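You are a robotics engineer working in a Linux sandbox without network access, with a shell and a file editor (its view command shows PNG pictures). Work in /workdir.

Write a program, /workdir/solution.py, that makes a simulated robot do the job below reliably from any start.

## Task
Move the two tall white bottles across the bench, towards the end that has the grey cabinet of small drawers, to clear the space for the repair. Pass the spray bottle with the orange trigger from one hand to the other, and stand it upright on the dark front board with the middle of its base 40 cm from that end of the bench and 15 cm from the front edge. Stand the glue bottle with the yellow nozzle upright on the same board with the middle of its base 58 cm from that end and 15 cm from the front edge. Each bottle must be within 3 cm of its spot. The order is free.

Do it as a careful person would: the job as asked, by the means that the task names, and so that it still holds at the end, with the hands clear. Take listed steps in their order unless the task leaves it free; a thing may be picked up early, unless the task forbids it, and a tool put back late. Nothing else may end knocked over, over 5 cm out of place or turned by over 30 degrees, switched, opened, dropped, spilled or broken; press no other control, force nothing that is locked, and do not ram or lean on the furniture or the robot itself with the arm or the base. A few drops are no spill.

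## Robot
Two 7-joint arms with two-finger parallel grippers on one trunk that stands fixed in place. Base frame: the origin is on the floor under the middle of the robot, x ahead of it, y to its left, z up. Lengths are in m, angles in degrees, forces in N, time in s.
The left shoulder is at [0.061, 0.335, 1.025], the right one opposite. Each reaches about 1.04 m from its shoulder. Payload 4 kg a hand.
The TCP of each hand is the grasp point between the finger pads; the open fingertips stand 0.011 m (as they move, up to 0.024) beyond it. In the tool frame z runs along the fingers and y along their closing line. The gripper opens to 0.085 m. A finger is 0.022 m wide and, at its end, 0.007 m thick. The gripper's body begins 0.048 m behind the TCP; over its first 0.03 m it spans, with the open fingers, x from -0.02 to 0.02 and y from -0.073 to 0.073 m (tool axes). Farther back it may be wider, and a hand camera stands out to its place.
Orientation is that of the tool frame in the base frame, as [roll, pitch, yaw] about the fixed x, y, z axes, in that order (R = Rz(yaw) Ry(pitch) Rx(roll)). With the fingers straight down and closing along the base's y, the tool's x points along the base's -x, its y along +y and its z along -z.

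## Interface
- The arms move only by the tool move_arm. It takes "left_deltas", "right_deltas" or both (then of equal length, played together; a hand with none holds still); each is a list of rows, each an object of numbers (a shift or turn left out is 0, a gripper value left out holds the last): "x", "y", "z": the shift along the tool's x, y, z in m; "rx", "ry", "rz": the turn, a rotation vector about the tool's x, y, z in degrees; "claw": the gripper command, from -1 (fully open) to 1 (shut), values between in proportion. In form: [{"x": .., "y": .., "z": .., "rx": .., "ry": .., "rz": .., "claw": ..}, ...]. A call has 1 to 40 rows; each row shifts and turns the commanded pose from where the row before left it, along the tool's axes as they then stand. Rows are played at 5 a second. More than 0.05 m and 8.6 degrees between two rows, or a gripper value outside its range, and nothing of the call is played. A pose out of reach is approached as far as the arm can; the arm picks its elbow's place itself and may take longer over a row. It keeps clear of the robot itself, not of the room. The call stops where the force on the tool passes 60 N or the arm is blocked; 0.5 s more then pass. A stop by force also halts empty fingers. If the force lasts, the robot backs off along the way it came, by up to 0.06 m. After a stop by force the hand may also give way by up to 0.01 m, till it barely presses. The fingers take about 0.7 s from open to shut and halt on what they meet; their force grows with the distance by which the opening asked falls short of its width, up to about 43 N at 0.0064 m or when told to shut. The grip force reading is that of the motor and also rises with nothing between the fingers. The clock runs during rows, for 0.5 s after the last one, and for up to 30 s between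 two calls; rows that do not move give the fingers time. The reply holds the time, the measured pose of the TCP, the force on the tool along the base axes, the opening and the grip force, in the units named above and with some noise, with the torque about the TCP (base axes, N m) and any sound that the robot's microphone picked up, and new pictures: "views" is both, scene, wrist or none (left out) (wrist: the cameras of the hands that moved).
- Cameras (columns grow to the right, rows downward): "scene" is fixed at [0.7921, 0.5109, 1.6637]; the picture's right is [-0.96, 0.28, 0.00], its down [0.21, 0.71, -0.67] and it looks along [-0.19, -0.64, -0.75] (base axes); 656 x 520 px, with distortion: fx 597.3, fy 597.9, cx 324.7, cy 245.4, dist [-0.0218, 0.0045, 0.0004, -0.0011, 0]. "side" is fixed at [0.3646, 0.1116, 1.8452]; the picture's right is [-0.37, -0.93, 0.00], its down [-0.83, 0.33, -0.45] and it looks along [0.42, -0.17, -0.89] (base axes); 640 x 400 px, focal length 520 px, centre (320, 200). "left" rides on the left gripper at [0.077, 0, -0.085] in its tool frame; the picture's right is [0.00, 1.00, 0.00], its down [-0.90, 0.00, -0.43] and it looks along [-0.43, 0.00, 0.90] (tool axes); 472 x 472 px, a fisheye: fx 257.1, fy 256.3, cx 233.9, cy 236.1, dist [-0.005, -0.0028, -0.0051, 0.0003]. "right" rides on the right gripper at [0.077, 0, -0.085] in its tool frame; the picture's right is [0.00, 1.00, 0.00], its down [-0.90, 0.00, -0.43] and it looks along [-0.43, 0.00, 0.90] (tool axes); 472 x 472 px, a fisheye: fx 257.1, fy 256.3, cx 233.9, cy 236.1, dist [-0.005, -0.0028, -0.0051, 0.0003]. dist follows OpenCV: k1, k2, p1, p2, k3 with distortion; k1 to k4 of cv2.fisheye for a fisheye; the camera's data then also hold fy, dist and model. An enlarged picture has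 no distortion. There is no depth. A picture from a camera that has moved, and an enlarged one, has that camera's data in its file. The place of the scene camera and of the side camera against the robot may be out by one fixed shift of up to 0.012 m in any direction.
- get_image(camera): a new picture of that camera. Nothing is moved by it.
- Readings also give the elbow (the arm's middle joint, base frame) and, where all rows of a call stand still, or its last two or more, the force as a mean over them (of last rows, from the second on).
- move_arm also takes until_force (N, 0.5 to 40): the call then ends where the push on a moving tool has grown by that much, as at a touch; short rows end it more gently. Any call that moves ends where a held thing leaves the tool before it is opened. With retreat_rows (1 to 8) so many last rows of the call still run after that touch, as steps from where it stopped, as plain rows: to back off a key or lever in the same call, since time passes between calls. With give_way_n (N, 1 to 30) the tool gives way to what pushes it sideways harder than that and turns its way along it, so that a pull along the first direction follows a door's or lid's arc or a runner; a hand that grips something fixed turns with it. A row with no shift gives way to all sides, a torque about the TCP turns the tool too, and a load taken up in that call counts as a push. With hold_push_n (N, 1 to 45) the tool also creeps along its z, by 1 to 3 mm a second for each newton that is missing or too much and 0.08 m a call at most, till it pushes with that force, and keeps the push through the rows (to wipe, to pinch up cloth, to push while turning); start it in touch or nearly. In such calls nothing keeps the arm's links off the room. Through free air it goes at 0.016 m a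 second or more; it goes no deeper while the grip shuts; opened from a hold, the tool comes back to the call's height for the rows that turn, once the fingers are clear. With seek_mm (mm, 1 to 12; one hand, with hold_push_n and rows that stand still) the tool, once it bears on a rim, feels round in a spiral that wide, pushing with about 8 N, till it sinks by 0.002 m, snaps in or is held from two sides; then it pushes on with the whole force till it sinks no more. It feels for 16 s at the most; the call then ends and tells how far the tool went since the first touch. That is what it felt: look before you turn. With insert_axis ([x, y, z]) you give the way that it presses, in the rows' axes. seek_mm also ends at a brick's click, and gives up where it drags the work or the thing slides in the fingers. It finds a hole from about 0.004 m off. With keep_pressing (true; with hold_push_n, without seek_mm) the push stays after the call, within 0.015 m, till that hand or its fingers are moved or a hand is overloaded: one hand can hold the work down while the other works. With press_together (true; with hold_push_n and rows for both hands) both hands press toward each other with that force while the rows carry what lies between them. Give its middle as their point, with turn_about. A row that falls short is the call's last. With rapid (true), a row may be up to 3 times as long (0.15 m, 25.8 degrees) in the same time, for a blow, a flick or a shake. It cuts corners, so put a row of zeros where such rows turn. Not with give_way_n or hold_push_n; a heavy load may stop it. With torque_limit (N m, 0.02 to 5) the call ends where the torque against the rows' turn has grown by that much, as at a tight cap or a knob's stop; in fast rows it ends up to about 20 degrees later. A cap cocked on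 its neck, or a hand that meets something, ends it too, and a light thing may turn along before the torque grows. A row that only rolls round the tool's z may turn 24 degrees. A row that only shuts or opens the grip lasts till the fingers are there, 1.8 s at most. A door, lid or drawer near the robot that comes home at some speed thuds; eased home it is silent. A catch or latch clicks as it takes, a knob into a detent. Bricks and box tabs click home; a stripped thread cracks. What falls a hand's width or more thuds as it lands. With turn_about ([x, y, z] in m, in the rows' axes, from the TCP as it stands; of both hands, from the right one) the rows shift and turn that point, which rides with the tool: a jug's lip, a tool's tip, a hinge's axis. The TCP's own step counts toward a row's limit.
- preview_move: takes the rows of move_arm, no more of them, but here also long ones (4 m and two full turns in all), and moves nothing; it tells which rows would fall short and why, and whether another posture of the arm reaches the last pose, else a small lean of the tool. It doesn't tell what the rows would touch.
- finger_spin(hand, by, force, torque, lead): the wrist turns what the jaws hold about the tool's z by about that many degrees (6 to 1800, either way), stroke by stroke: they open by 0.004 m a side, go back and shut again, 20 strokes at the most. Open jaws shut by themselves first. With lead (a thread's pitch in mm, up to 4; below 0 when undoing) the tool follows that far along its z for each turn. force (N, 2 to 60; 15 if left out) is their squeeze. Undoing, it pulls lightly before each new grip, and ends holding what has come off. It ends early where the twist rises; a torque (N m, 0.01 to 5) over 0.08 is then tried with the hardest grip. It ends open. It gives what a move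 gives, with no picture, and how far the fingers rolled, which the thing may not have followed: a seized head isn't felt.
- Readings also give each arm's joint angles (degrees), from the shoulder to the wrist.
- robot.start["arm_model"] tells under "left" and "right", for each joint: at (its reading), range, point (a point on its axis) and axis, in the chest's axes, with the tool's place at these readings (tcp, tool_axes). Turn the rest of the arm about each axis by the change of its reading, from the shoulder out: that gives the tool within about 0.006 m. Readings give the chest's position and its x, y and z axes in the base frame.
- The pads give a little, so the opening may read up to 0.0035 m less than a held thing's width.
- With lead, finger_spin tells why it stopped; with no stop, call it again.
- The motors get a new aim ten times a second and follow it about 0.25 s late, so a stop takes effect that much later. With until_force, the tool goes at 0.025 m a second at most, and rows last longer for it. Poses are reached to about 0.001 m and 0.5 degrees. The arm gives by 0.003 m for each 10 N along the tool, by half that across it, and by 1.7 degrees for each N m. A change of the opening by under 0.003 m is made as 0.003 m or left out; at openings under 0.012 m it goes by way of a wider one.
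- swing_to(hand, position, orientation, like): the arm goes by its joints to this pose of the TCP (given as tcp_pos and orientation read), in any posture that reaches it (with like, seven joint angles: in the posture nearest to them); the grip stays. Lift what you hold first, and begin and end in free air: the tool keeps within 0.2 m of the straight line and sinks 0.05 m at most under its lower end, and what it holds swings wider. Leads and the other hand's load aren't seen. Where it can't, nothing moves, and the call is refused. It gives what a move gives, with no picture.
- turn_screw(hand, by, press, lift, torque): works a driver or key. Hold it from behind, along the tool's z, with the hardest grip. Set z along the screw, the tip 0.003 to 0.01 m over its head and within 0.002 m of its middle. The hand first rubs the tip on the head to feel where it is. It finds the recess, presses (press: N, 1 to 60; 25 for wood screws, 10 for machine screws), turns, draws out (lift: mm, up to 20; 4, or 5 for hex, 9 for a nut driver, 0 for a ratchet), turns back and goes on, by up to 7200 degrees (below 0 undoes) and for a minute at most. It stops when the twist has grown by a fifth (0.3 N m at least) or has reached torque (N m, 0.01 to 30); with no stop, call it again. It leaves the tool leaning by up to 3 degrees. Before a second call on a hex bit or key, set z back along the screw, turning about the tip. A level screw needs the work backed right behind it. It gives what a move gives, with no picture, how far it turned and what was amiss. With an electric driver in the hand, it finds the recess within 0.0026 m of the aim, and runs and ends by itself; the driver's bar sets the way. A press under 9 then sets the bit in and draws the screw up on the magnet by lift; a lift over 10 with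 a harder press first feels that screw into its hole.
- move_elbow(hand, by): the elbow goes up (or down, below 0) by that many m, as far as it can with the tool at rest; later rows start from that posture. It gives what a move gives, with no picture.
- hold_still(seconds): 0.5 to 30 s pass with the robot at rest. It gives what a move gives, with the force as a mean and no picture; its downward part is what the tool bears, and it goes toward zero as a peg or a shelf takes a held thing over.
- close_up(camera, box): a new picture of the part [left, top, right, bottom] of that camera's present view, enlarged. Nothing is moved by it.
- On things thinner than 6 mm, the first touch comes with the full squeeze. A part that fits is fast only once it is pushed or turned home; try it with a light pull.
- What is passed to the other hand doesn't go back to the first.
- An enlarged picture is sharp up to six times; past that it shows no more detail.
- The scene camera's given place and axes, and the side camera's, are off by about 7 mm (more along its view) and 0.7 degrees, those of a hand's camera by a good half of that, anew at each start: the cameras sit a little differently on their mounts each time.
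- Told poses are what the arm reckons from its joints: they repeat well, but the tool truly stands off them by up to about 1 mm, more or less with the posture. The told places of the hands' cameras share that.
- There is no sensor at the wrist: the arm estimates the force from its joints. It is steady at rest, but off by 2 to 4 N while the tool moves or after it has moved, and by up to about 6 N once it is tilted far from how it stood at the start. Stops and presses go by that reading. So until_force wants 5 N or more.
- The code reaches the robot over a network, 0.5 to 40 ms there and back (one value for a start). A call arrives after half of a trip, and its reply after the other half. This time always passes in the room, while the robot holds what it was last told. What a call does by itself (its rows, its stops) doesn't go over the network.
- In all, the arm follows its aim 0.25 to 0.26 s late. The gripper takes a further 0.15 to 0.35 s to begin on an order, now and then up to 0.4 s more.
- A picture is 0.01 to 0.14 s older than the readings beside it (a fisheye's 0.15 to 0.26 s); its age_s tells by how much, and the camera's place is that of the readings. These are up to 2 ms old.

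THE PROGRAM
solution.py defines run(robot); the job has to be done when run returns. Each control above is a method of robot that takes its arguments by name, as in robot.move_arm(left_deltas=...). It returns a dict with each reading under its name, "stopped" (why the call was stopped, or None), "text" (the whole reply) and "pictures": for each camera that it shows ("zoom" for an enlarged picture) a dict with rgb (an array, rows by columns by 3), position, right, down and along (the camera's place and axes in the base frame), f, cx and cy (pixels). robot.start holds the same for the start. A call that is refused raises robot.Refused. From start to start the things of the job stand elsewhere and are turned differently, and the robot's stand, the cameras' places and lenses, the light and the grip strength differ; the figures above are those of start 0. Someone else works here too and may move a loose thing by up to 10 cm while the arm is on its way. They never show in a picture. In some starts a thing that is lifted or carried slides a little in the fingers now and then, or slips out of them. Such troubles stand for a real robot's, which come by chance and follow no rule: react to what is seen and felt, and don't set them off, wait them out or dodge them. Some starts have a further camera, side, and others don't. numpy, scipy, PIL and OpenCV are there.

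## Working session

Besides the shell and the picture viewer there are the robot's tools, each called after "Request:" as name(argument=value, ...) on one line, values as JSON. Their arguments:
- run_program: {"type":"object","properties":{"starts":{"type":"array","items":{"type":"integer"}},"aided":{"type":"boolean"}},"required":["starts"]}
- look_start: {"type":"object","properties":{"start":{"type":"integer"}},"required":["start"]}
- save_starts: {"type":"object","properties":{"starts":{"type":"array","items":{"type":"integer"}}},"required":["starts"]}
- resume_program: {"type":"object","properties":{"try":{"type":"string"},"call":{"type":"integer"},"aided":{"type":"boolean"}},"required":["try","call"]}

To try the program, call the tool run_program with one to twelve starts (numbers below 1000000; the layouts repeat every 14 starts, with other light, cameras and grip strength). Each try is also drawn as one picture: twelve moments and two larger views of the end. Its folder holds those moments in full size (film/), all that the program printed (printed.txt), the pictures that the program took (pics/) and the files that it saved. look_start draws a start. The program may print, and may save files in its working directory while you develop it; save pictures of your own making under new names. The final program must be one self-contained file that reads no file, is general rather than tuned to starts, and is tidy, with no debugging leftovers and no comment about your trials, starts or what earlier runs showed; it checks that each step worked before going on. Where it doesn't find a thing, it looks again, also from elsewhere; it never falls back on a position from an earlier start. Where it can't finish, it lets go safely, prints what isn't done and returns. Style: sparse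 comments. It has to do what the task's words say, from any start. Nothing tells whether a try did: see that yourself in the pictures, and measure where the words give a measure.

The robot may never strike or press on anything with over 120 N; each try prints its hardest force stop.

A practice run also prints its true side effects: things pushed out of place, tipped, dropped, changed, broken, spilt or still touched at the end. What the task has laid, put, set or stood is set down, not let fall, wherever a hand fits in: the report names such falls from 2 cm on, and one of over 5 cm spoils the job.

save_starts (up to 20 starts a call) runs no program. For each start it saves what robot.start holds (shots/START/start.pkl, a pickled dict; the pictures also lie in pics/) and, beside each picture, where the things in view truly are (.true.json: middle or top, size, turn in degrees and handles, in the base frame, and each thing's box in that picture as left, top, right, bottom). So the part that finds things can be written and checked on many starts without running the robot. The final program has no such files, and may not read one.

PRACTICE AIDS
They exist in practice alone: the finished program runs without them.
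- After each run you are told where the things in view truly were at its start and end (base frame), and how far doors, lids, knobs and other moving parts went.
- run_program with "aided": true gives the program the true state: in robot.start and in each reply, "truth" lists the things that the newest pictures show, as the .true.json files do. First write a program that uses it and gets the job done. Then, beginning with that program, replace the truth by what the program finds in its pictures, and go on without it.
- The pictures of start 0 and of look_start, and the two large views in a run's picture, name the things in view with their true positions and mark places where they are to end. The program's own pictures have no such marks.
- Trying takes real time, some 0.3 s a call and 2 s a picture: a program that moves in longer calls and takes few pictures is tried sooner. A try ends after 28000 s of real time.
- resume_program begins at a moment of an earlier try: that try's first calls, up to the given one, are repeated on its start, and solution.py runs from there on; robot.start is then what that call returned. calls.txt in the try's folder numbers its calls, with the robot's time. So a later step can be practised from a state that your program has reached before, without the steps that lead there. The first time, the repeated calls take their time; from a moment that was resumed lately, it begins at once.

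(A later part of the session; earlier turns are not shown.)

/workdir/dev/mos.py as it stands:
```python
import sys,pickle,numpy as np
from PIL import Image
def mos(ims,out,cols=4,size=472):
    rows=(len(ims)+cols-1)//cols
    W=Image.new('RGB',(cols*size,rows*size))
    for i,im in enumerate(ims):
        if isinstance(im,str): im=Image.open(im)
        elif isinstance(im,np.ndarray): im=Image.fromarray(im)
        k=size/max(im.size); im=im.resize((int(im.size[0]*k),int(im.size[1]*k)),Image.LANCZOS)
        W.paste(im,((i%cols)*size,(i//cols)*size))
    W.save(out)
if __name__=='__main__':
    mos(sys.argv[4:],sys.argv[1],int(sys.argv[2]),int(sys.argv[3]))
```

```bash
cd /workdir && sed -n 1,420p dev/final.py
```

```text
"""Moves the spray bottle (by way of both hands) and the glue bottle to their spots on the bench.

The bottles are found and followed by fitting their outlines to the pictures of the hand cameras.
"""
from dataclasses import dataclass
from itertools import product

import cv2
import numpy as np
from scipy.spatial import cKDTree
from scipy.spatial.transform import Rotation

BENCH_Z = 0.85
SPRAY_SPOT, GLUE_SPOT = (0.15, -0.40, 0), (0.15, -0.58, 0)  # from the front corner at the cabinet's end
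SPOT_TOLERANCE = 0.018
FREE_DEPTH = 0.19  # tools and parts lie along the back of the board
CARRY_LIFT = 0.025
STAND_OFFS = (0.15, 0.075, 0.0)
WITHDRAWAL = 0.12
FAST, SLOW, CREEP = 0.2, 0.06, 0.012
OPEN, SHUT = -1, 1
UP = np.array([0.0, 0.0, 1.0])
WRIST, WRIST_REACH = -0.31 * UP, 0.705  # in the tool frame; from the shoulder, with the elbow still bent
WHITE, TINTED, LABEL = 0, 1, 2


class Trouble(Exception):
    """A step did not work."""


class NoWay(Trouble):
    """No clear and reachable way to do a step was found."""


# ---------------------------------------------------------------- poses (4 x 4 matrices)

def pose(position=(0, 0, 0), rotation=np.eye(3)):
    T = np.eye(4)
    T[:3, :3], T[:3, 3] = rotation, position
    return T


def inverse(T):
    return pose(-T[:3, :3].T @ T[:3, 3], T[:3, :3].T)


def apply(T, points):
    return np.asarray(points) @ T[:3, :3].T + T[:3, 3]


def shifted(T, by):
    return pose(T[:3, 3] + by, T[:3, :3])


def backed(T, by):
    return shifted(T, -by * T[:3, 2])


def turn(vector):
    return Rotation.from_rotvec(vector, degrees=True).as_matrix()


def turn_between(A, B):
    return Rotation.from_matrix(A[:3, :3].T @ B[:3, :3]).as_rotvec(degrees=True)


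def apart(A, B):
    return np.linalg.norm(B[:3, 3] - A[:3, 3])


def steps_between(A, B, metres, degrees):
    return int(max(apart(A, B) / metres, np.linalg.norm(turn_between(A, B)) / degrees)) + 1


def between(A, B, part):
    return pose(A[:3, 3] + part * (B - A)[:3, 3], A[:3, :3] @ turn(part * turn_between(A, B)))


def divided(way, metres=0.02, degrees=6):
    return [between(A, B, part) for A, B in zip(way, way[1:])
            for part in np.linspace(0, 1, steps_between(A, B, metres, degrees) + 1)[1:]]


def aimed(position, yaw, pitch):
    """A hand pointing along yaw and downward by pitch, with its camera on top."""
    return pose(position, turn(yaw * UP) @ turn([0, pitch, 0]) @ [[0, 0, 1], [0, -1, 0], [1, 0, 0]])


def standing(place, yaw, lift=0.0):
    return pose([place[0], place[1], BENCH_Z + lift], turn(yaw * UP))


def bearing(vector):
    return np.degrees(np.arctan2(vector[1], vector[0]))


def tilt(T):
    return np.degrees(np.arccos(np.clip(T[2, 2], -1, 1)))


def unit(v):
    return v / (np.linalg.norm(v, axis=-1, keepdims=True) + 1e-12)


def ramp(x, low, high):
    return np.clip((x - low) / (high - low), 0, 1)


# ---------------------------------------------------------------- shapes

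class BottleShape:
    """Stacks of rounded rings: (height, offset, half length, half thickness, squareness), in mm.

    The frame has its origin in the middle of the base, z up and x along the long side.
    """

    def __init__(self, parts, label, tinted_at, white_at, period):
        self.parts = [np.array(rings) * [1e-3, 1e-3, 1e-3, 1e-3, 1] for _, rings in parts]
        self.tinted_at, self.white_at = np.outer(tinted_at, UP) / 1000, np.outer(white_at, UP) / 1000
        self.period = period
        centres, areas, paints, ends, sides = [], [], [], [], []
        for (paint, _), rings in zip(parts, self.parts):
            a = self._mesh(rings)
            b = np.roll(a, -1, 1)
            centre = (a[:-1] + a[1:] + b[:-1] + b[1:]) / 4
            face = sum(map(len, centres)) + np.arange(centre.size // 3).reshape(centre.shape[:2])
            centres.append(centre.reshape(-1, 3))
            areas.append(np.cross(b[1:] - a[:-1], a[1:] - b[:-1]).reshape(-1, 3) / 2)
            paints.append(np.full(face.size, paint))
            ends += [np.stack(pair, -2).reshape(-1, 2, 3) for pair in ((a[:-1], a[1:]), (a[1:-1], b[1:-1]))]
            sides += [np.dstack(pair).reshape(-1, 2) for pair in ((face, np.roll(face, 1, 1)), (face[:-1], face[1:]))]
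        self.centres, self.areas, self.paints, self.ends, self.sides = map(
            np.concatenate, (centres, areas, paints, ends, sides))
        low, high, half_width = np.array(label) / 1000
        x, _, z = self.centres.T
        self.paints[(z > low) & (z < high) & (abs(x) < half_width)] = LABEL
        self.middle = UP * z.max() / 2
        self.cloud = self.centres[::7]
        self.tree = cKDTree(self.cloud)

    @staticmethod
    def _mesh(rings):
        rows = [np.linspace(a, b, int((b[0] - a[0]) / 0.007) + 1, endpoint=False) for a, b in zip(rings, rings[1:])]
        shrink = np.array([[1, 1, k, k, 1] for k in (0.01, 0.5)])
        rows = np.vstack([rings[0] * shrink, *rows, rings[-1], rings[-1] * shrink[::-1]])
        z, offset, a, b, power = rows.T[..., None]
        angle = np.linspace(0, 2 * np.pi, 40, endpoint=False)
        c, s = np.cos(angle), np.sin(angle)
        r = (abs(c) ** power + abs(s) ** power) ** (-1 / power)
        return np.dstack(np.broadcast_arrays(offset + a * r * c, b * r * s, z))

    def contains(self, points):
        inside = np.zeros(points.shape[:-1], bool)
        height, side = points[..., 2], abs(points[..., 1])
        for rings in self.parts:
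            near = (height > rings[0, 0]) & (height < rings[-1, 0]) & (side < rings[:, 3].max())
            x, y, z = points[near].T
            offset, a, b, power = (np.interp(z, rings[:, 0], column) for column in rings.T[1:])
            inside[near] |= abs((x - offset) / a) ** power + abs(y / b) ** power < 1
        return inside

    def distance(self, points):
        return self.tree.query(points, distance_upper_bound=0.06)[0].min()

    def outline(self, eye):
        """The mesh edges that bound the shape as seen from eye: their ends, outward normals and paints."""
        front = ((eye - self.centres) * self.areas).sum(1) > 0
        rim = front[self.sides[:, 0]] != front[self.sides[:, 1]]
        faces = self.sides[rim]
        return self.ends[rim], unit(unit(self.areas[faces]).sum(1)), self.paints[faces].max(1)


SPRAY_SHAPE = BottleShape([  # body, collar, head, nozzle, trigger
    (WHITE, [(0, 0, 48.7, 25, 2.6), (7.5, 0, 53.7, 29.6, 2.5), (100, 0, 53.6, 29, 2.5), (117, 0, 48, 26, 2.4),
             (139.5, 0, 35.8, 21.5, 2.3), (160, 0, 24.5, 18.5, 2.2), (178, 0, 15.2, 15, 2), (190, 0, 13.5, 13.5, 2),
             (212, 0, 14, 14, 2)]),
    (TINTED, [(208, 0, 16.3, 16.3, 2), (226, 0, 16.2, 16.2, 2), (227, 0, 11, 11, 2), (240, 0, 11, 11, 2)]),
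    (WHITE, [(229, 34.3, 4.5, 13, 5), (237, 27.4, 12.4, 13, 5), (239, 12.6, 26, 13, 5), (249, -4.2, 41, 14, 5),
             (264, -8, 37.3, 14, 5), (266, -11.7, 33, 13, 5), (269, -31, 12.3, 10.6, 5)]),
    (TINTED, [(251, -50, 8, 8, 5), (266, -50, 8, 8, 5)]),
    (TINTED, [(201, -41.4, 2.6, 6.5, 4), (218, -43.4, 3.8, 6.8, 4), (248, -36, 4.5, 6.8, 4)]),
], label=(12, 92, 50), tinted_at=(212, 221), white_at=(110, 135, 160, 190, 256), period=360)

GLUE_SHAPE = BottleShape([  # body, cap with nozzle
    (WHITE, [(0, 0, 29, 17.5, 3), (5.5, 0, 33, 21, 2.9), (92, 0, 32.3, 21, 2.9), (101.5, 0, 30, 19.4, 2.8),
             (116, 0, 19.8, 15.7, 2.3), (127, 0, 13.7, 13.7, 2), (134, 0, 13.7, 13.7, 2)]),
    (TINTED, [(132, 0, 14.5, 14.5, 2), (147, 0, 14.5, 14.5, 2), (149, 0, 7.6, 7.6, 2), (174, 0, 3.2, 3.2, 2)]),
], label=(12, 76, 30), tinted_at=(139, 153), white_at=(85, 100, 112), period=180)


class HandShape:
    """The hand as boxes (low corner, high corner) in the tool frame."""

    BODY = np.array([[(-20, -73, -95), (20, 73, -48)], [(-40, -40, -330), (40, 40, -95)],
                     [(0, -25, -150), (100, 25, -88)], [(0, -48, -175), (75, 48, -140)],
                     [(-56, -20, -124), (0, 20, -86)]]) / 1000
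    middle = -0.1 * UP

    def __init__(self, gap):
        y, tip = gap / 2, 0.024 - 0.013 * (gap / 0.085) ** 2
        finger = np.array([[(-0.012, y, tip - 0.045), (0.012, y + 0.014, tip)],
                           [(-0.02, y, -0.06), (0.02, y + 0.032, tip - 0.04)]])
        self.boxes = np.concatenate([self.BODY, finger, np.sort(finger * [1, -1, 1], 1)])

    def _distances(self, points):
        p = points[:, None]
        return np.linalg.norm(p - np.clip(p, self.boxes[:, 0], self.boxes[:, 1]), axis=2).min(1)

    def contains(self, points):
        inside = (points[..., 2] < 0.025) & (abs(points[..., 1]) < 0.075) & (abs(points[..., 0]) < 0.1)
        inside[inside] = self._distances(points[inside]) == 0
        return inside

    def distance(self, points):
        return self._distances(points).min()


def finger_outline():
    """Short pieces of the open gripper's inner outline, as its camera sees it, in the tool frame."""
    pad = np.array([(9.5, 48.6, 10.5), (9, 42.6, 10.5), (-11, 42.6, 10.5), (-11, 42.6, -26.5)])
    palm = np.array([(4.5, 16.4, -48.7), (4.5, 16.4, -45.7), (4.5, 9, -45.7), (4.5, 0, -47.9)])
    cuts = [np.linspace(a, b, 2 + int(np.linalg.norm(b - a) / step)) / 1000
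            for line, step in ((pad, 3), (palm, 1)) for a, b in zip(line, line[1:])]
    half = np.concatenate([np.stack([cut[:-1], cut[1:]], 1) for cut in cuts])
    return np.concatenate([half, half[:, ::-1] * [1, -1, 1]])


# ---------------------------------------------------------------- pictures

def sample(image, pixels):
    flat = pixels.reshape(-1, 2).astype(np.float32)
    grid = np.resize(flat, (len(flat) // 1000 + 1, 1000, 2))
    values = cv2.remap(image, grid, None, cv2.INTER_LINEAR)
    return values.reshape(-1, *image.shape[2:])[:len(flat)].reshape(pixels.shape[:-1] + image.shape[2:])


class View:
    """A hand camera's fisheye picture; solids are the (shape, pose) pairs that may hide something in it."""

    def __init__(self, picture, offset=0.0, solids=()):
        self.picture, self.solids = picture, solids
        self.eye = np.asarray(picture["position"], float) + offset
        self.axes = np.array([picture["right"], picture["down"], picture["along"]], float)
        self.rgb = cv2.GaussianBlur(np.asarray(picture["rgb"], np.float32) / 255, (0, 0), 0.6)
        hue, saturation, value = cv2.split(cv2.cvtColor(self.rgb, cv2.COLOR_RGB2HSV))
        self.pale = self.rgb.min(2)
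        self.white = ramp(saturation, 0.45, 0.3) * ramp(self.pale, 0.15, 0.3)
        self.tinted = ramp(hue, 18, 25) * ramp(hue, 72, 62) * ramp(saturation, 0.45, 0.62) * ramp(value, 0.24, 0.4)

    def project(self, points):
        x, y, z = np.moveaxis((points - self.eye) @ self.axes.T, -1, 0)
        lens, r = self.picture, np.hypot(x, y) + 1e-9
        angle = np.arctan2(r, z)
        scale = angle * np.polyval([*lens["dist"][3::-1], 1], angle ** 2) / r
        pixels = np.stack([lens["cx"] + lens["f"] * x * scale, lens["cy"] + lens["fy"] * y * scale], -1)
        return np.where(angle[..., None] < 1.04, pixels, -1e4)

    def frames(self, pixels):
        return ((pixels > 1) & (pixels < np.array(self.pale.shape[::-1]) - 2)).all(-1)

    def sees(self, points, solids):
        seen = self.frames(self.project(points))
        rays, lengths = unit(self.eye - points), np.linalg.norm(self.eye - points, axis=1)
        for shape, T in [*self.solids, *solids]:
            towards = apply(T, shape.middle) - points
            near = seen & (np.linalg.norm(np.cross(towards, rays), axis=1) < 0.15)
            steps = (towards * rays).sum(1)[near, None] + np.linspace(-0.14, 0.14, 40)
            steps = np.clip(steps, 0.002, lengths[near, None] - 0.03)
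            probes = points[near, None] + rays[near, None] * steps[..., None]
            seen[near] = ~shape.contains(apply(inverse(T), probes)).any(1)
        return seen

    def outline(self, shape, T, solids):
        ends, outward, paints = shape.outline(apply(inverse(T), self.eye))
        ends, outward = apply(T, ends), outward @ T[:3, :3].T
        seen = self.sees(ends.mean(1) + 0.001 * outward, [(shape, T), *solids])
        seen &= self.frames(self.project(ends)).all(1)
        return ends[seen], outward[seen], paints[seen]

    def edges(self, pixels, normals, paints, offsets):
        """How much it looks as if each paint ends at these offsets (pixels) along its outward normal."""
        half = np.maximum(1.0, offsets[:, 1:2] - offsets[:, :1])
        inner, outer = (pixels[:, None] + normals[:, None] * (offsets + d)[..., None] for d in (-half, half))
        pale_in, pale_out = sample(self.pale, inner), sample(self.pale, outer)
        change = sample(self.rgb, inner) - sample(self.rgb, outer)
        strength = np.choose(paints[:, None], [
            (pale_in - pale_out) / (0.35 + 0.4 * pale_in),
            (change @ [1.2, 0.8, -2.0]) * sample(self.tinted, inner - normals[:, None]),
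            abs(change).max(-1)])
        return np.tanh(2 * np.maximum(strength, 0)) * self.frames(outer)

    def match(self, ends, outward, paints, spread):
        """Matches model edges to picture edges within about spread (m).

        Gives for each: its pixel shift per metre of motion, the shift it asks for, a weight, its length and support.
        """
        points = ends.mean(1)
        pixels = self.project(points)
        slope = np.stack([self.project(points + d) - pixels for d in 1e-7 * np.eye(3)], -1) / 1e-7
        along = np.einsum("nij,nj->ni", slope, ends[:, 1] - ends[:, 0])
        normals = unit(along[:, ::-1] * [1, -1])
        normals *= np.sign(np.einsum("ni,nij,nj->n", normals, slope, outward))[:, None]
        gain = np.einsum("ni,nij->nj", normals, slope)
        sigma = np.hypot(spread * np.linalg.norm(gain, axis=1), 1.0)
        steps = np.linspace(-2.5, 2.5, 31)
        strength = self.edges(pixels, normals, paints, sigma[:, None] * steps)
        belief = strength ** 3 * np.exp(-steps ** 2 / 2)
        miss = sigma * (belief @ steps) / (belief.sum(1) + 1e-9)
        length = np.linalg.norm(along, axis=1)
        weight = length * belief.max(1) / (belief.max(1) + 0.02) / sigma ** 2
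        return gain, miss, weight, length, ramp((strength * np.exp(-steps ** 2 / 6)).max(1), 0.05, 0.3)

    def agreement(self, shape, T, solids):
        """How well the picture bears out the shape at this pose (0 to 1), and how many pixels of outline say so."""
        points, areas = apply(T, shape.centres[::3]), shape.areas[::3] @ T[:3, :3].T
        paints, size = shape.paints[::3], np.maximum((unit(self.eye - points) * areas).sum(1), 0)
        shown = size.copy()
        shown[size > 0] *= self.sees((points + 0.001 * unit(areas))[size > 0], [(shape, T), *solids])
        outline = self.outline(shape, T, solids)
        if shown.sum() <= 0.3 * size.sum() or len(outline[0]) < 10:
            return 0.0, 0.0
        *_, length, support = self.match(*outline, 0.001)
        marks = [np.average(support, weights=length * np.where(outline[2] == LABEL, 0.2, 1))]
        for paint, image in ((WHITE, self.white), (TINTED, self.tinted)):
            own = paints == paint
            if shown[own].sum() > 0.2 * size[own].sum():
                marks.append(np.average(sample(image, self.project(points[own])), weights=shown[own]))
        return np.prod(marks), length.sum()


def find_camera_offset(views, hand):
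    """How far a camera sits off its told place (tool axes), judged by its own fingers; None if they don't show."""
    slopes = np.array([np.dstack(np.gradient(np.sqrt(view.rgb.mean(2)))) for view in views])
    field = (slopes / np.hypot(np.linalg.norm(slopes, axis=-1, keepdims=True), 0.03)).mean(0)
    best = np.zeros(3)
    for step, count, blur in ((0.002, 10, 2.0), (0.0007, 4, 1.0), (0.0002, 4, 0.7)):
        offsets = best + step * np.array(list(product(range(-count, count + 1), repeat=3)))
        ends = views[-1].project(apply(hand, finger_outline() - offsets[:, None, None]))
        found = sample(cv2.GaussianBlur(field, (0, 0), blur), ends.mean(2))
        score = (found * unit(ends[:, :, 1] - ends[:, :, 0]) * [1, -1]).sum(-1).mean(1)
        best = offsets[score.argmax()]
    return best if score.max() > 0.2 else None


def darkening(view, points, direction):
    """How much darker the picture gets across these points, as from the floor onto the board (-1 to 1)."""
    before, after = (view.project(points + d * direction) for d in (-0.003, 0.003))
    ratio = (sample(view.pale, before) + 0.04) / (sample(view.pale, after) + 0.04)
    return np.tanh(np.log(ratio)) * view.frames(before) * view.frames(after)


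def find_corner(view):
    """The bench's frame: origin at its front left corner, x towards the back. None if no corner shows."""
    best, best_score = None, 0.12
    for yaw in range(-10, 11):
        frame = standing(view.eye, yaw)
        grid = apply(frame, np.mgrid[-0.3:0.35:0.003, -0.45:0.4:0.003, 0:1][..., 0].transpose(1, 2, 0))
        front = cv2.blur(darkening(view, grid, frame[:3, 0]), (100, 1), anchor=(99, 0))
        end = cv2.blur(darkening(view, grid, -frame[:3, 1]), (1, 35), anchor=(0, 0))
        score = np.maximum(front, 0) * end
        if score.max() > best_score:
            best, best_score = standing(grid.reshape(-1, 3)[score.argmax()], yaw), score.max()
    return best


def align_with_edge(bench, view):
    """Turns the bench's frame so that its front edge also fits a picture taken farther along it."""
    middle = apply(inverse(bench), view.eye)[1]
    edge = np.outer(middle + np.linspace(-0.15, 0.15, 100), [0, 1, 0])
    frames = [bench @ pose(rotation=turn(yaw * UP)) for yaw in np.arange(-2.5, 2.5, 0.05)]
    scores = [darkening(view, apply(frame, edge), frame[:3, 0]).mean() for frame in frames]
    return frames[np.argmax(scores)] if max(scores) > 0.4 else bench


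# How freely a bottle's pose may change in a fit: shifts (m) and turns (rad) about the base axes.
ON_BOARD = np.array([0.02, 0.02, 1e-6, 1e-6, 1e-6, 0.5])
BY_NECK = np.array([0.01, 0.01, 0.01, 0.08, 0.08, 0.15])
BY_FACES = np.array([0.01, 0.01, 0.01, 0.08, 0.08, 1e-6])
ROUGH, FINE = (8, 6, 4, 3), (2, 2, 1.5, 1, 1, 0.7)
PLAUSIBLE, CONVINCING = 0.35, 0.62


@dataclass
class Sighting:
    pose: np.ndarray = None
    credit: float = 0.0
    distance: float = np.inf


def best_of(sightings):
    return max(sightings, key=lambda sighting: sighting.credit, default=Sighting())


@dataclass
class Search:
    """Looks for one shape in pictures taken at one time."""

    views: list
    shape: BottleShape
    solids: list

    def fit(self, T, freedom, spreads):
        """Pulls the outline onto the pictures' edges, looking for them within ever smaller spreads (mm)."""
        for spread in spreads:
            middle = apply(T, self.shape.middle)
            H, g = np.diag(20 / freedom ** 2), np.zeros(6)
            for view in self.views:
                ends, outward, paints = view.outline(self.shape, T, self.solids)
                if len(ends):
                    gain, miss, weight, *_ = view.match(ends, outward, paints, spread / 1000)
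                    J = np.hstack([gain, np.cross(ends.mean(1) - middle, gain)])
                    H += J.T @ (J * weight[:, None])
                    g += J.T @ (miss * weight)
            step = 1.3 * np.linalg.solve(H, g)
            T = pose(middle + step[:3], turn(np.degrees(step[3:]))) @ pose(-middle) @ T
        marks, lengths = np.array([view.agreement(self.shape, T, self.solids) for view in self.views]).T
        if not lengths.any():
            return Sighting(T)
        eye = self.views[lengths.argmax()].eye
        return Sighting(T, marks @ lengths / max(lengths.sum(), 100), np.linalg.norm(eye - apply(T, self.shape.middle)))
```

```bash
cd /workdir && sed -n 420,900p dev/final.py; cat dev/wrap.py; cat dev/show.py; cat dev/ed.py
```

```text
        return Sighting(T, marks @ lengths / max(lengths.sum(), 100), np.linalg.norm(eye - apply(T, self.shape.middle)))

    def among(self, guesses, freedom):
        return self.fit(best_of(self.fit(T, freedom, ROUGH) for T in guesses).pose, freedom, FINE)

    def across(self, bench):
        """Tries the places on the bench where a tinted collar shows over a white body at the right heights."""
        grid = apply(bench, np.mgrid[0:0.42:0.005, -1.7:0:0.005, 0:1].reshape(3, -1).T)
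        score = sum(sample(view.tinted, view.project(grid[:, None] + self.shape.tinted_at)).mean(1)
                    * sample(view.white, view.project(grid[:, None] + self.shape.white_at)).mean(1) ** 2
                    for view in self.views)
        found = []
        while score.max() > 0.15 and len(found) < 6 and best_of(found).credit < 0.7:
            place = grid[score.argmax()]
            score[np.linalg.norm(grid - place, axis=1) < 0.03] = 0
            found.append(self.among([standing(place, yaw) for yaw in range(0, self.shape.period, 30)], ON_BOARD))
        return best_of(found)


# ---------------------------------------------------------------- arms and bottles

class Arm:
    def __init__(self, robot, readings, side, posture, over_edge, watch, lookouts, headings, parking):
        self.robot, self.readings, self.side = robot, readings, side
        self.posture, self.over_edge, self.watch, self.lookouts = posture, over_edge, watch, lookouts
        self.headings, self.parking = headings, parking
        self.shoulder = np.add(readings["chest position"], readings["arm_model"][side]["point"][1])
        self.camera_offset = np.zeros(3)
        self.engaged = False

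    @property
    def pose(self):
        rotation = Rotation.from_euler("xyz", self.readings[f"{self.side}_orientation"], degrees=True)
        return pose(self.readings[f"{self.side}_tcp_pos"], rotation.as_matrix())

    @property
    def gap(self):
        return self.readings[f"{self.side}_finger_gap"]

    def call(self, control, **arguments):
        try:
            reply = getattr(self.robot, control)(**arguments)
        except self.robot.Refused as refusal:
            raise Trouble(f"{control} was refused: {refusal}") from refusal
        self.readings.update(reply)
        return reply

    def rows(self, poses):
        steps = [[*apply(inverse(A), B[:3, 3]), *turn_between(A, B)] for A, B in zip([self.pose, *poses], poses)]
        return {f"{self.side}_deltas": [dict(zip(("x", "y", "z", "rx", "ry", "rz"), map(float, s))) for s in steps]}

    def reaches(self, poses):
        if max(np.linalg.norm(apply(T, WRIST) - self.shoulder) for T in poses) > WRIST_REACH:
            return False
        return "every row is in reach" in self.call("preview_move", **self.rows(poses))["text"]

    def glide(self, target, speed, **limits):
        """Moves straight with a soft start and end, and lets the arm settle; gives why it stopped, if it did."""
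        count = min(40, max(3, steps_between(self.pose, target, speed / 8, 4.5)))
        parts = (1 - np.cos(np.linspace(0, np.pi, count + 1)[1:])) / 2
        rows = self.rows([between(self.pose, target, part) for part in parts])
        stopped = self.call("move_arm", **rows, **limits)["stopped"]
        for _ in range(3):
            if not stopped and steps_between(self.pose, target, 0.004, 2) > 1:
                self.call("hold_still", seconds=0.6)
        return stopped

    def move(self, target, speed=FAST):
        for T in divided([self.pose, target], 0.9, 160):
            stopped = self.glide(T, speed)
            if stopped or steps_between(self.pose, T, 0.012, 5) > 1:
                raise Trouble(f"the {self.side} hand did not arrive: {stopped or 'it fell short'}")

    def swing(self, target):
        angles = Rotation.from_matrix(target[:3, :3]).as_euler("xyz", degrees=True)
        self.call("swing_to", hand=self.side, position=target[:3, 3].tolist(), orientation=angles.tolist(),
                  like=self.posture)

    def claw(self, command):
        self.call("move_arm", **{f"{self.side}_deltas": [{"claw": command}]})

    def open(self):
        for _ in range(3):
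            if self.gap > 0.08:
                return
            self.claw(OPEN)
        raise Trouble(f"the {self.side} hand did not open")

    def withdraw(self):
        """Backs off a bottle, dipping first so as to pass under the spray head's tail."""
        self.glide(shifted(self.pose, -0.004 * UP), SLOW)
        self.engaged = False
        self.move(backed(self.pose, WITHDRAWAL), 2 * SLOW)

    def picture(self):
        return self.call("get_image", camera=self.side)["pictures"][self.side]

    def view(self, picture, solids=()):
        return View(picture, self.pose[:3, :3] @ self.camera_offset, solids)

    def distance(self, T, points):
        """From these points to the open hand, the wrist and the forearm, with the hand at T."""
        wrist = apply(T, WRIST)
        forearm = min(np.linalg.norm(points - wrist - along * unit(self.shoulder - wrist), axis=1).min() - radius
                      for along, radius in ((0, 0.06), (0.08, 0.07), (0.16, 0.09)))
        return min(forearm, HandShape(0.085).distance(apply(inverse(T), points)))


@dataclass
class Grip:
    height: float
    pitch: float
    short: float  # of the bottle's axis
    gaps: tuple
    sides: tuple  # headings of the hand against the bottle's x
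    slants: tuple  # what may be added to them, best first
    on_faces: bool = True

    def hand(self, bottle_pose, heading):
        """The hand's pose on a bottle, heading being counted from the bottle's x."""
        yaw = bearing(bottle_pose[:, 0]) + heading
        return aimed(apply(bottle_pose, self.height * UP) - self.short * turn(yaw * UP)[:, 0], yaw, self.pitch)


# The neck is taken aslant, clear of trigger and tail, and with the fingers tilted up under the collar.
SPRAY_NECK = Grip(0.194, -4, 0.002, (0.025, 0.036), (140,), (0, 10, -8, 20, 30), on_faces=False)
SPRAY_BODY = Grip(0.08, 15, 0.016, (0.05, 0.066), (0, 180), (0, 10, -10, 20, -20))
GLUE_BODY = Grip(0.065, 20, 0.003, (0.035, 0.056), (0, 180), (0, 10, -10, 20, -20, 30, -30, 40, -40))


@dataclass(eq=False)
class Bottle:
    name: str
    shape: BottleShape
    body_grip: Grip
    spot: tuple
    needs_pass: bool
    pose: np.ndarray = None
    seen: bool = False
    seen_from: float = np.inf
    holder: Arm = None
    grip: Grip = None
    in_hand: np.ndarray = None

    @property
    def place(self):
        return self.pose[:3, 3]

    @property
    def yaw(self):
        return bearing(self.pose[:, 0])

    @property
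    def lift(self):
        return self.place[2] - BENCH_Z

    def attach(self, arm, grip):
        if grip.on_faces:  # the closing fingers square the bottle up
            slant = (bearing(arm.pose[:, 2]) - self.yaw + 90) % 180 - 90
            self.pose = self.pose @ pose(rotation=turn(slant * UP))
        self.holder, self.grip, self.in_hand = arm, grip, inverse(arm.pose) @ self.pose

    def locate(self, search, bench, wanted):
        """Finds the standing bottle. Unless it is wanted, only a convincing sight changes what is known of it."""
        found = Sighting()
        if self.pose is not None:
            found = search.fit(standing(self.place, self.yaw), ON_BOARD, ROUGH + FINE)
        if found.credit < CONVINCING and (wanted or found.distance < 0.5):
            found = best_of([found, search.across(bench)])
        if found.credit < (PLAUSIBLE if wanted else CONVINCING):
            self.seen = self.seen and not wanted
            return
        self.seen = True
        # A look from afar overrules a near one only where they differ by more than its own error.
        if found.distance < 1.3 * self.seen_from or apart(found.pose, self.pose) > found.distance ** 2 / 12:
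            self.pose, self.seen_from = found.pose, found.distance

    def follow(self, search):
        """Finds the held bottle, which may have slid down, along the fingers or round them."""
        hand, freedom = self.holder.pose, BY_FACES if self.grip.on_faces else BY_NECK
        self.pose = hand @ self.in_hand
        sunk = [shifted(self.pose, -part * self.lift * UP) for part in (0, 1)]
        found = search.among(sunk, freedom)
        if found.credit < CONVINCING:
            slid = [hand @ pose(by * UP, turn([0, angle, 0])) @ inverse(hand) @ T
                    for T in sunk for by, angle in ((0.02, 0), (-0.02, 0), (0, 15), (0, -15))]
            found = best_of([found, search.among(slid, freedom)])
        self.seen, self.seen_from = found.credit > PLAUSIBLE, np.inf
        if self.seen:
            self.pose, self.in_hand = found.pose, inverse(hand) @ found.pose

    def check_hold(self):
        low, high = self.grip.gaps
        crept = apply(self.in_hand, self.grip.height * UP)[2] - self.grip.short
        if not (self.seen and low < self.holder.gap < high):
            raise Trouble(f"the {self.name} is no longer properly in the {self.holder.side} hand")
        if self.lift < 0.008 or tilt(self.pose) > 12 or crept > 0.011:
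            raise Trouble(f"the {self.name} has slid in the {self.holder.side} hand")


# ---------------------------------------------------------------- the job

class Job:
    def __init__(self, robot):
        readings = dict(robot.start)
        self.left = Arm(robot, readings, "left", posture=[-30, 20, 0, 60, 0, 80, 20],
                        over_edge=aimed((0.6, 0.55, 1.22), 0, 70), watch=aimed((0.56, 0.42, 1.17), -45, 22),
                        lookouts=[aimed((0.6, 0.1, 1.25), -35, 45), aimed((0.6, 0.35, 1.25), 0, 45)],
                        headings=(-85, 15), parking=(-55, -45, -30, -15))
        self.right = Arm(robot, readings, "right", posture=[-60, 45, -55, 110, 0, 25, 50],
                         over_edge=aimed((0.6, -0.45, 1.24), 10, 65), watch=aimed((0.56, -0.46, 1.2), 28, 22),
                         lookouts=[aimed((0.6, -0.15, 1.25), 20, 45), aimed((0.6, -0.5, 1.25), 0, 45)],
                         headings=(-15, 85), parking=(35, 50, 20))
        self.arms = (self.left, self.right)
        self.spray = Bottle("spray bottle", SPRAY_SHAPE, SPRAY_BODY, SPRAY_SPOT, needs_pass=True)
        self.glue = Bottle("glue bottle", GLUE_SHAPE, GLUE_BODY, GLUE_SPOT, needs_pass=False)
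        self.bottles = (self.spray, self.glue)
        self.first_pictures = robot.start["pictures"]
        self.bench = None

    # ------------------------------------------------------------ looking

    def others(self, bottle):
        return [other for other in self.bottles if other is not bottle and other.pose is not None]

    def edge_views(self, arm):
        """Looks down past the bench's front edge from a few places, calibrating the camera against the floor."""
        try:
            arm.swing(arm.over_edge)
        except Trouble:
            arm.move(arm.over_edge)
        pictures = [self.first_pictures[arm.side]]
        for shift in ((0, 0, 0), (-0.06, -0.1, 0.04), (0.03, 0.1, 0)):
            if any(shift):
                arm.glide(shifted(arm.over_edge, shift), FAST)
            pictures.append(arm.picture())
            offset = find_camera_offset([View(picture) for picture in pictures], arm.pose)
            if offset is not None:
                arm.camera_offset = offset
                yield arm.view(pictures[-1])
        raise Trouble(f"the {arm.side} camera did not make out its fingers and the bench's edge")

    def find_bench(self):
        for arm in self.arms:
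            arm.open()
            arm.glide(shifted(arm.pose, (arm.over_edge - arm.pose)[2, 3] * UP), FAST)
        corner = next(corner for corner in map(find_corner, self.edge_views(self.left)) if corner is not None)
        self.bench = align_with_edge(corner, next(self.edge_views(self.right)))

    def observe(self, *wanted):
        hands = [(HandShape(arm.gap), arm.pose) for arm in self.arms]
        views = [arm.view(arm.picture(), hands) for arm in self.arms]
        for bottle in sorted(self.bottles, key=lambda bottle: bottle.holder is None):
            search = Search(views, bottle.shape, [(b.shape, b.pose) for b in self.others(bottle) if b.seen])
            if bottle.holder:
                bottle.follow(search)
            else:
                bottle.locate(search, self.bench, bottle in wanted)

    def survey(self):
        """Takes the hands clear and finds both bottles, from further places if need be."""
        for places in zip(*([arm.watch, *arm.lookouts] for arm in self.arms)):
            for arm, place in zip(self.arms, places):
                self.travel(arm, place)
            self.observe(*self.bottles)
            if all(bottle.seen for bottle in self.bottles):
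                return

    def is_done(self, bottle):
        return (bottle.seen and not bottle.holder and not bottle.needs_pass
                and np.linalg.norm(bottle.place - apply(self.bench, bottle.spot)) < SPOT_TOLERANCE)

    # ------------------------------------------------------------ planning

    def clearance(self, arm, poses, bottle=None, in_hand=None):
        """The least room at these hand poses to all bottles but the given one, which is carried if in_hand is given."""
        room = np.inf
        for other, T in product(self.others(bottle), poses):
            points = apply(other.pose, other.shape.cloud)
            room = min(room, arm.distance(T, points))
            if in_hand is not None:
                room = min(room, bottle.shape.distance(apply(inverse(T @ in_hand), points)))
        return room

    def route(self, arm, bottle, in_hand, start, end):
        """Hand poses that carry a bottle low over the free part of the board, round the other one; or None."""
        first, last, *rest = (apply(inverse(self.bench), T[:3, 3])
                              for T in (start @ in_hand, end @ in_hand, *(b.pose for b in self.others(bottle))))
        stretches = [[first[1]]]
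        for _, along, _ in rest:
            before, after = along + np.sign(last[1] - first[1]) * np.array([-0.13, 0.13])
            stretches += [[after], [first[1], after], [before, after]]
        best, best_score = None, -np.inf
        for depth, stretch in [(FREE_DEPTH, []), *product(np.arange(0.18, 0.025, -0.01), stretches)]:
            if first[0] > FREE_DEPTH and (not stretch or abs(stretch[0] - first[1]) > 0.05):
                continue
            corners = [shifted(start, self.bench[:3, :2] @ ((depth, along) - first[:2])) for along in stretch]
            way = [start, *corners, end]
            cost = 0.01 * sum(map(apart, way, way[1:])) + 1e-4 * len(way)
            room = min(0.03, depth - 0.01)
            if room - cost > best_score:
                room = min(room, self.clearance(arm, divided(way), bottle, in_hand))
                if room > 0.012 and room - cost > best_score:
                    best, best_score = way, room - cost
        return best

    def grasps(self, bottle, grip, arms):
        """The hands and headings with which the standing bottle can be taken, best first."""
        for least, slant, side, arm in product((0.03, 0.015), grip.slants, grip.sides, arms):
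            hand = grip.hand(bottle.pose, side + slant)
            way = [backed(hand, STAND_OFFS[0]), hand]
            if (arm.headings[0] <= bearing(hand[:, 2]) <= arm.headings[1]
                    and self.clearance(arm, [way[0], *divided(way)], bottle) > least
                    and arm.reaches([*way, shifted(hand, (0.015, 0, CARRY_LIFT))])):
                yield arm, side + slant

    def way_to_spot(self, arm, bottle, in_hand, start):
        for least, heading in product((0.03, 0.015), arm.parking):
            turned = pose(rotation=turn((heading - bearing(start[:, 2])) * UP)) @ start
            end = shifted(turned, (apply(self.bench, bottle.spot) - (turned @ in_hand)[:3, 3]) * [1, 1, 0])
            away = backed(end, WITHDRAWAL)
            if self.clearance(arm, [away, *divided([away, end])], bottle) > least:
                way = self.route(arm, bottle, in_hand, start, end)
                if way and arm.reaches([*way, shifted(end, -CARRY_LIFT * UP), away]):
                    return way
        return None

    def way_to_meeting(self, arm, bottle, in_hand, start):
        """A way to a place over the board, between the arms, where the left hand can take the bottle's body."""
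        for across, depth, heading in product((0.1, 0.15, 0.2, 0.25, 0.3, 0.35), (0.13, 0.1, 0.07), (72, 64, 80)):
            along = apply(inverse(self.bench), (start[0, 3], across, 0))[1]
            end = aimed(apply(self.bench, (depth, along, start[2, 3] - BENCH_Z)), heading, SPRAY_NECK.pitch)
            away = backed(end, WITHDRAWAL)
            if min(self.clearance(arm, divided([end, away]), bottle), self.clearance(arm, [end], bottle, in_hand) / 2) > 0.025:
                way = self.route(arm, bottle, in_hand, start, end)
                if way and arm.reaches([*way, away]) and self.taking_heading(end @ in_hand) is not None:
                    return way
        return None

    def taking_heading(self, spray_pose):
        for slant in SPRAY_BODY.slants:
            hand = SPRAY_BODY.hand(spray_pose, slant)
            way = [backed(hand, STAND_OFFS[0]), hand]
            if (bearing(hand[:, 2]) > self.left.headings[0]
                    and self.clearance(self.left, divided(way), self.spray) > 0.025 and self.left.reaches(way)):
                return slant
        return None

    # ------------------------------------------------------------ moving

    def travel(self, arm, target):
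        """Takes an empty hand to the target, over the bottles if they are in its way."""
        start = arm.pose
        if steps_between(start, target, 0.003, 1) == 1:
            return
        over_start, over_target = (shifted(T, max(0, BENCH_Z + 0.37 - T[2, 3]) * UP) for T in (start, target))
        ways = [[start, *stops, target] for stops in ([], [over_start], [over_target], [over_start, over_target])]
        enough = min(0.04, self.clearance(arm, [start, target]) - 0.003)
        rooms = [min(enough, self.clearance(arm, divided(way))) for way in ways]
        for room, way in sorted(zip(rooms, ways), key=lambda option: -option[0]):
            if room >= min(enough, 0.012) and arm.reaches(way[1:]):
                for T in way[1:]:
                    arm.move(T)
                return
        raise NoWay(f"the {arm.side} hand has no clear way")

    def close_on(self, arm, bottle, grip, heading):
        """Comes up to the bottle in stages, looking again after each, and shuts the fingers on it."""
        hand = grip.hand(bottle.pose, heading)
        self.travel(arm, backed(hand, STAND_OFFS[0]))
        for stand_off in STAND_OFFS:
            if stand_off < STAND_OFFS[0]:
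                arm.engaged = True
                arm.move(backed(hand, stand_off), 2 * SLOW)
            self.observe(bottle)
            aim, hand = hand, grip.hand(bottle.pose, heading)
            if not bottle.seen or steps_between(aim, hand, 0.012 + stand_off / 10, 20) > 1:
                raise Trouble(f"the {bottle.name} is not where the {arm.side} hand was going")
            if self.clearance(arm, divided([arm.pose, hand]), bottle) < 0.008:
                raise Trouble(f"the way to the {bottle.name} is no longer clear")
            if bottle.holder:
                bottle.check_hold()
            if apart(aim, hand) > 0.003 + stand_off / 20:
                arm.move(backed(hand, stand_off), SLOW)
        arm.claw(SHUT)
        if not grip.gaps[0] < arm.gap < grip.gaps[1]:
            raise Trouble(f"the {arm.side} hand did not get hold of the {bottle.name}")

    def pick_up(self, bottle, grip, arms, plan):
        for arm, heading in self.grasps(bottle, grip, arms):
            hand = grip.hand(bottle.pose, heading)
            if plan(arm, bottle, inverse(hand) @ bottle.pose, shifted(hand, CARRY_LIFT * UP)):
                break
        else:
            raise NoWay(f"there is no clear way to move the {bottle.name}")
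        self.close_on(arm, bottle, grip, heading)
        bottle.attach(arm, grip)
        arm.move(shifted(arm.pose, CARRY_LIFT * UP), SLOW)
        self.observe()
        bottle.check_hold()

    def carry(self, bottle, plan):
        """Goes in short legs and checks the hold and the way ahead after each."""
        arm = bottle.holder
        way = plan(arm, bottle, bottle.in_hand, arm.pose)
        if not way:
            raise NoWay(f"there is no clear way to carry the {bottle.name}")
        for T in divided(way, 0.06, 20):
            if self.clearance(arm, divided([arm.pose, T]), bottle, bottle.in_hand) < 0.006:
                raise Trouble(f"the way of the {bottle.name} is no longer clear")
            arm.move(T, SLOW)
            self.observe()
            bottle.check_hold()

    def pass_over(self):
        self.close_on(self.left, self.spray, SPRAY_BODY, self.taking_heading(self.spray.pose) or 0)
        self.spray.attach(self.left, SPRAY_BODY)
        self.right.open()
        self.observe()
        self.spray.needs_pass = not (self.spray.seen and self.spray.lift > 0.005)
        self.right.withdraw()
        self.observe()
        self.spray.check_hold()

    def set_down(self, bottle, place):
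        """Rights the bottle, lowers it till the board bears it, lets go and backs off."""
        arm, lean = bottle.holder, tilt(bottle.pose)
        righted = between(bottle.pose, standing(place, bottle.yaw), np.clip(lean - 3, 0, 8) / max(lean, 3))
        down = pose((*place[:2], BENCH_Z), righted[:3, :3]) @ inverse(bottle.in_hand)
        arm.glide(shifted(down, np.clip(bottle.lift, 0.003, 0.01) * UP), SLOW / 2)
        drop = (arm.pose - down)[2, 3]
        for _ in range(3):
            touched = arm.glide(shifted(arm.pose, -np.clip(drop + 0.004, 0, 0.02) * UP), CREEP, until_force=9)
            self.observe()
            drop = bottle.lift
            if drop < (0.008 if touched else 0.003):
                break
        arm.open()
        bottle.holder = None
        arm.withdraw()

    def let_go(self):
        """Frees both hands, standing a bottle that is still held on the board below it."""
        for bottle in self.bottles:
            if bottle.holder and bottle.holder.gap < 0.004:
                bottle.holder = None
        for arm in self.arms:
            if all(bottle.holder is not arm for bottle in self.bottles):
                if arm.gap >= 0.004:
                    arm.open()
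                if arm.engaged:
                    arm.withdraw()
                arm.open()
        self.observe()
        for bottle in self.bottles:
            if bottle.holder:
                self.set_down(bottle, bottle.place)

    def bring(self, bottle):
        if bottle.needs_pass:
            self.pick_up(bottle, SPRAY_NECK, [self.right], self.way_to_meeting)
            self.carry(bottle, self.way_to_meeting)
            self.pass_over()
        else:
            arms = [self.left] if bottle is self.spray else [self.right, self.left]
            self.pick_up(bottle, bottle.body_grip, arms, self.way_to_spot)
        self.carry(bottle, self.way_to_spot)
        self.set_down(bottle, apply(self.bench, bottle.spot))
        self.observe(bottle)

    def work(self):
        self.find_bench()
        self.survey()
        blocked = []
        for _ in range(30):
            to_do = [b for b in self.bottles if b.seen and b not in blocked and not self.is_done(b)]
            if not to_do:
                return
            try:
                self.bring(to_do[0])
                blocked.clear()


# ================= dev wrapper
import contextlib, traceback, pickle, time
np.set_printoptions(precision=3, suppress=True, linewidth=200)
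_S = []; _TR = {}
_call = Arm.call
def _c(self, control, **a):
    rep = _call(self, control, **a)
    for t in rep.get('truth') or []: _TR[t['name']] = t
    r = self.readings; h = self.side
    if control in ('move_arm', 'swing_to', 'hold_still'):
        T = self.pose
        print(f"{r['t']:.1f} {h[0].upper()} {control[:5]}", T[:3, 3], round(bearing(T[:, 2])), round(-np.degrees(np.arcsin(T[2, 2]))), 'F', r[h + '_contact_force'], 'gap', self.gap, r[h+'_gripper_force'], np.round(r[h + '_joint angles']).astype(int), (rep.get('stopped') or '')[:90])
    if control == 'preview_move' and 'every row' not in rep['text']: print('   preview', h, rep['text'][:150].replace('\n', ' '))
    if control == 'get_image':
        p = dict(rep['pictures'][h]); p['rgb'] = cv2.imencode('.jpg', p['rgb'], [1, 96])[1]
        _S.append(dict(p, cam=h, off=self.camera_offset, hand=self.pose, gap=self.gap, truth=rep.get('truth'), t=r['t']))
    return rep
Arm.call = _c
_last = {}
_fit = Search.fit
def _f(self, T, fr, sp):
    s = _fit(self, T, fr, sp)
    if sp[-1] < 1: _last.setdefault(id(self.shape), []).append(round(float(s.credit), 2))
    return s
Search.fit = _f
_obs = Job.observe
def _o(self, *a, **k):
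    _last.clear(); [_TR.pop(b.name, 0) for b in self.bottles]; t0 = time.process_time(); _obs(self, *a, **k)
    _S[-1]['est'] = [b.pose for b in self.bottles]; _S[-1]['bench'] = self.bench
    for b in self.bottles:
        t = _TR.get(b.name); s = f"      OBS{len(_S)} {b.name[:4]} {'seen' if b.seen else 'UNSEEN'} {b.holder.side if b.holder else '-'} {_last.get(id(b.shape))}"
        if b.pose is not None:
            s += f" {b.place} yaw {b.yaw:.0f} tilt {tilt(b.pose):.1f}"
            if b.holder: s += f" rel {apply(b.in_hand, b.grip.height*UP)}"
            if t: s += f" ERR {((apply(b.pose, b.shape.middle) - t['centre']) * 1000).round(0)} {(b.yaw - t['yaw'] + 90) % 180 - 90:.0f} ttilt {t['tilt']} foot {t['foot_top_z'][0]}"
        print(s, f"{time.process_time()-t0:.1f}s")
Job.observe = _o
def _trace(name):
    f = getattr(Job, name)
    def g(self, *a, **k):
        print('>>', name, *[getattr(x, 'name', None) or getattr(x, 'side', None) or (x if np.isscalar(x) else '') for x in a])
        out = f(self, *a, **k)
        if name == 'find_bench':
            t = _TR.get('bench front board')
            print('BENCH', self.bench[:3, 3], round(bearing(self.bench[:, 0]), 2), t and np.add(t['top'], [-.14, 1.02, 0]), [x.camera_offset * 1000 for x in self.arms])
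        return out
    setattr(Job, name, g)
for _n in ('find_bench', 'survey', 'pick_up', 'close_on', 'carry', 'pass_over', 'set_down', 'let_go'): _trace(_n)
_run = run
def run(robot):
    with open('log.txt', 'w') as f, contextlib.redirect_stdout(f):
        try: _run(robot)
        except Exception: print('CRASH'); traceback.print_exc(file=f)
    pickle.dump(_S, open('shots.pkl', 'wb'))
    print(' | '.join(l.strip() for l in open('log.txt') if l.startswith(('Setback', 'Stopping', 'Not done', 'CRASH'))))
import sys; from ds import *
import final as M
def obs(r,n):
    S=load(r); P=S[n-2:n]; hands=[(M.HandShape(p['gap']),p['hand']) for p in P]
    return P,[M.View(dict(p,rgb=cv2.imdecode(p['rgb'],1)),p['hand'][:3,:3]@p['off'],hands) for p in P]
def paint(v,items):
    im=v.picture['rgb'].copy()
    for sh,T in items:
        e,_,pa=v.outline(sh,T,[i for i in items if i[0] is not sh])
        for (a,b),c in zip(v.project(e),pa): cv2.line(im,tuple((a*16).astype(int)),tuple((b*16).astype(int)),[(255,0,0),(0,0,255),(0,255,0)][c],1,cv2.LINE_AA,4)
    return im
if __name__=='__main__':
    ims=[]
    for a in sys.argv[1:]:
        r,ns=a.split(':')
        for n in ns.split(','):
            P,V=obs(r,int(n)); it=[(s,T) for s,T in zip((M.SPRAY_SHAPE,M.GLUE_SHAPE),P[1]['est']) if T is not None]
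            for v in V: im=paint(v,it); cv2.putText(im,f'{r}:{n}',(4,14),0,.45,(255,255,0)); ims.append(im)
    while len(ims)%4: ims.append(ims[0]*0)
    cv2.imwrite('/workdir/pics/show.png',np.vstack([np.hstack(ims[i:i+4]) for i in range(0,len(ims),4)])[...,::-1])
def edit(pairs,f='/workdir/dev/final.py'):
    s=open(f).read()
    for a,b in pairs:
        if isinstance(a,tuple):
            assert s.count(a[0])==1,a[0]; i=s.index(a[0]); j=s.index(a[1],i+1) if a[1] else len(s); s=s[:i]+b+s[j:]
        else:
            assert s.count(a)==1,(s.count(a),a); s=s.replace(a,b)
    open(f,'w').write(s)
```

```bash
cd /workdir && sed -n 895,925p dev/final.py; cd dev && python show.py 013_start29:36,38,40,42 && cat ds.py
```

```text
            to_do = [b for b in self.bottles if b.seen and b not in blocked and not self.is_done(b)]
            if not to_do:
                return
            try:
                self.bring(to_do[0])
                blocked.clear()
            except Trouble as trouble:
                print(f"Setback: {trouble}.")
                if isinstance(trouble, NoWay):
                    blocked.append(to_do[0])
                self.let_go()
            self.survey()


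def run(robot):
    job = Job(robot)
    try:
        job.work()
    except Trouble as trouble:
        print(f"Stopping: {trouble}.")
    for bottle in job.bottles:
        if job.is_done(bottle):
            print(f"Done: the {bottle.name} stands on its spot.")
        else:
            unpassed = " and has not been passed from hand to hand" if bottle.needs_pass else ""
            print(f"Not done: the {bottle.name} is not seen standing on its spot{unpassed}.")
import sys,pickle,glob,time; sys.path.insert(0,'/workdir/dev')
import numpy as np, cv2
from mos import mos
np.set_printoptions(precision=2,suppress=True,linewidth=200)
CAM_POS=np.array([0.077,0,-0.085]); a=np.radians(25.37)
CAM_AX=np.array([[0,1,0],[-np.cos(a),0,-np.sin(a)],[-np.sin(a),0,np.cos(a)]])
def hand_of(p):
    A=np.array([p['right'],p['down'],p['along']]); R=A.T@CAM_AX
    T=np.eye(4); T[:3,:3]=R; T[:3,3]=p['position']-R@CAM_POS; return T
def truth(p,n):
    for t in p['truth'] or []:
        if t['name']==n: return t
def load(r): return pickle.load(open(f'/workdir/runs/{r}/shots.pkl','rb'))
def draw(M,view,items,k=2,crop=True):
    im=cv2.resize(np.asarray(view.lens['rgb']),None,fx=k,fy=k,interpolation=cv2.INTER_CUBIC); al=[]
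    for sh,T in items:
        e,_,pa=M.visible_outline(view,sh,T,[i for i in items if i[0] is not sh])
        u=(view.project(e)+.5)*k-.5; al.append(u.reshape(-1,2))
        for (a,b),c in zip(u,pa): cv2.line(im,tuple((a*16).astype(int)),tuple((b*16).astype(int)),[(255,0,0),(0,0,255),(0,255,0)][c],1,cv2.LINE_AA,4)
    al=np.vstack(al)
    if crop and len(al):
        lo=np.maximum(al.min(0)-10*k,0).astype(int); hi=(al.max(0)+10*k).astype(int); im=im[lo[1]:hi[1],lo[0]:hi[0]]
    return im
_c={}
def view_of(M,r,p,gap=0.085,extra=()):
    if not _c: _c.update(pickle.load(open('/workdir/dev/cal3.pkl','rb')))
    H=hand_of(p); return M.View(p,H[:3,:3]@_c[r,p['cam']],[(M.HandShape(gap),H),*extra])
RUNS=sorted({k[0] for k in pickle.load(open('/workdir/dev/cal3.pkl','rb'))})
```

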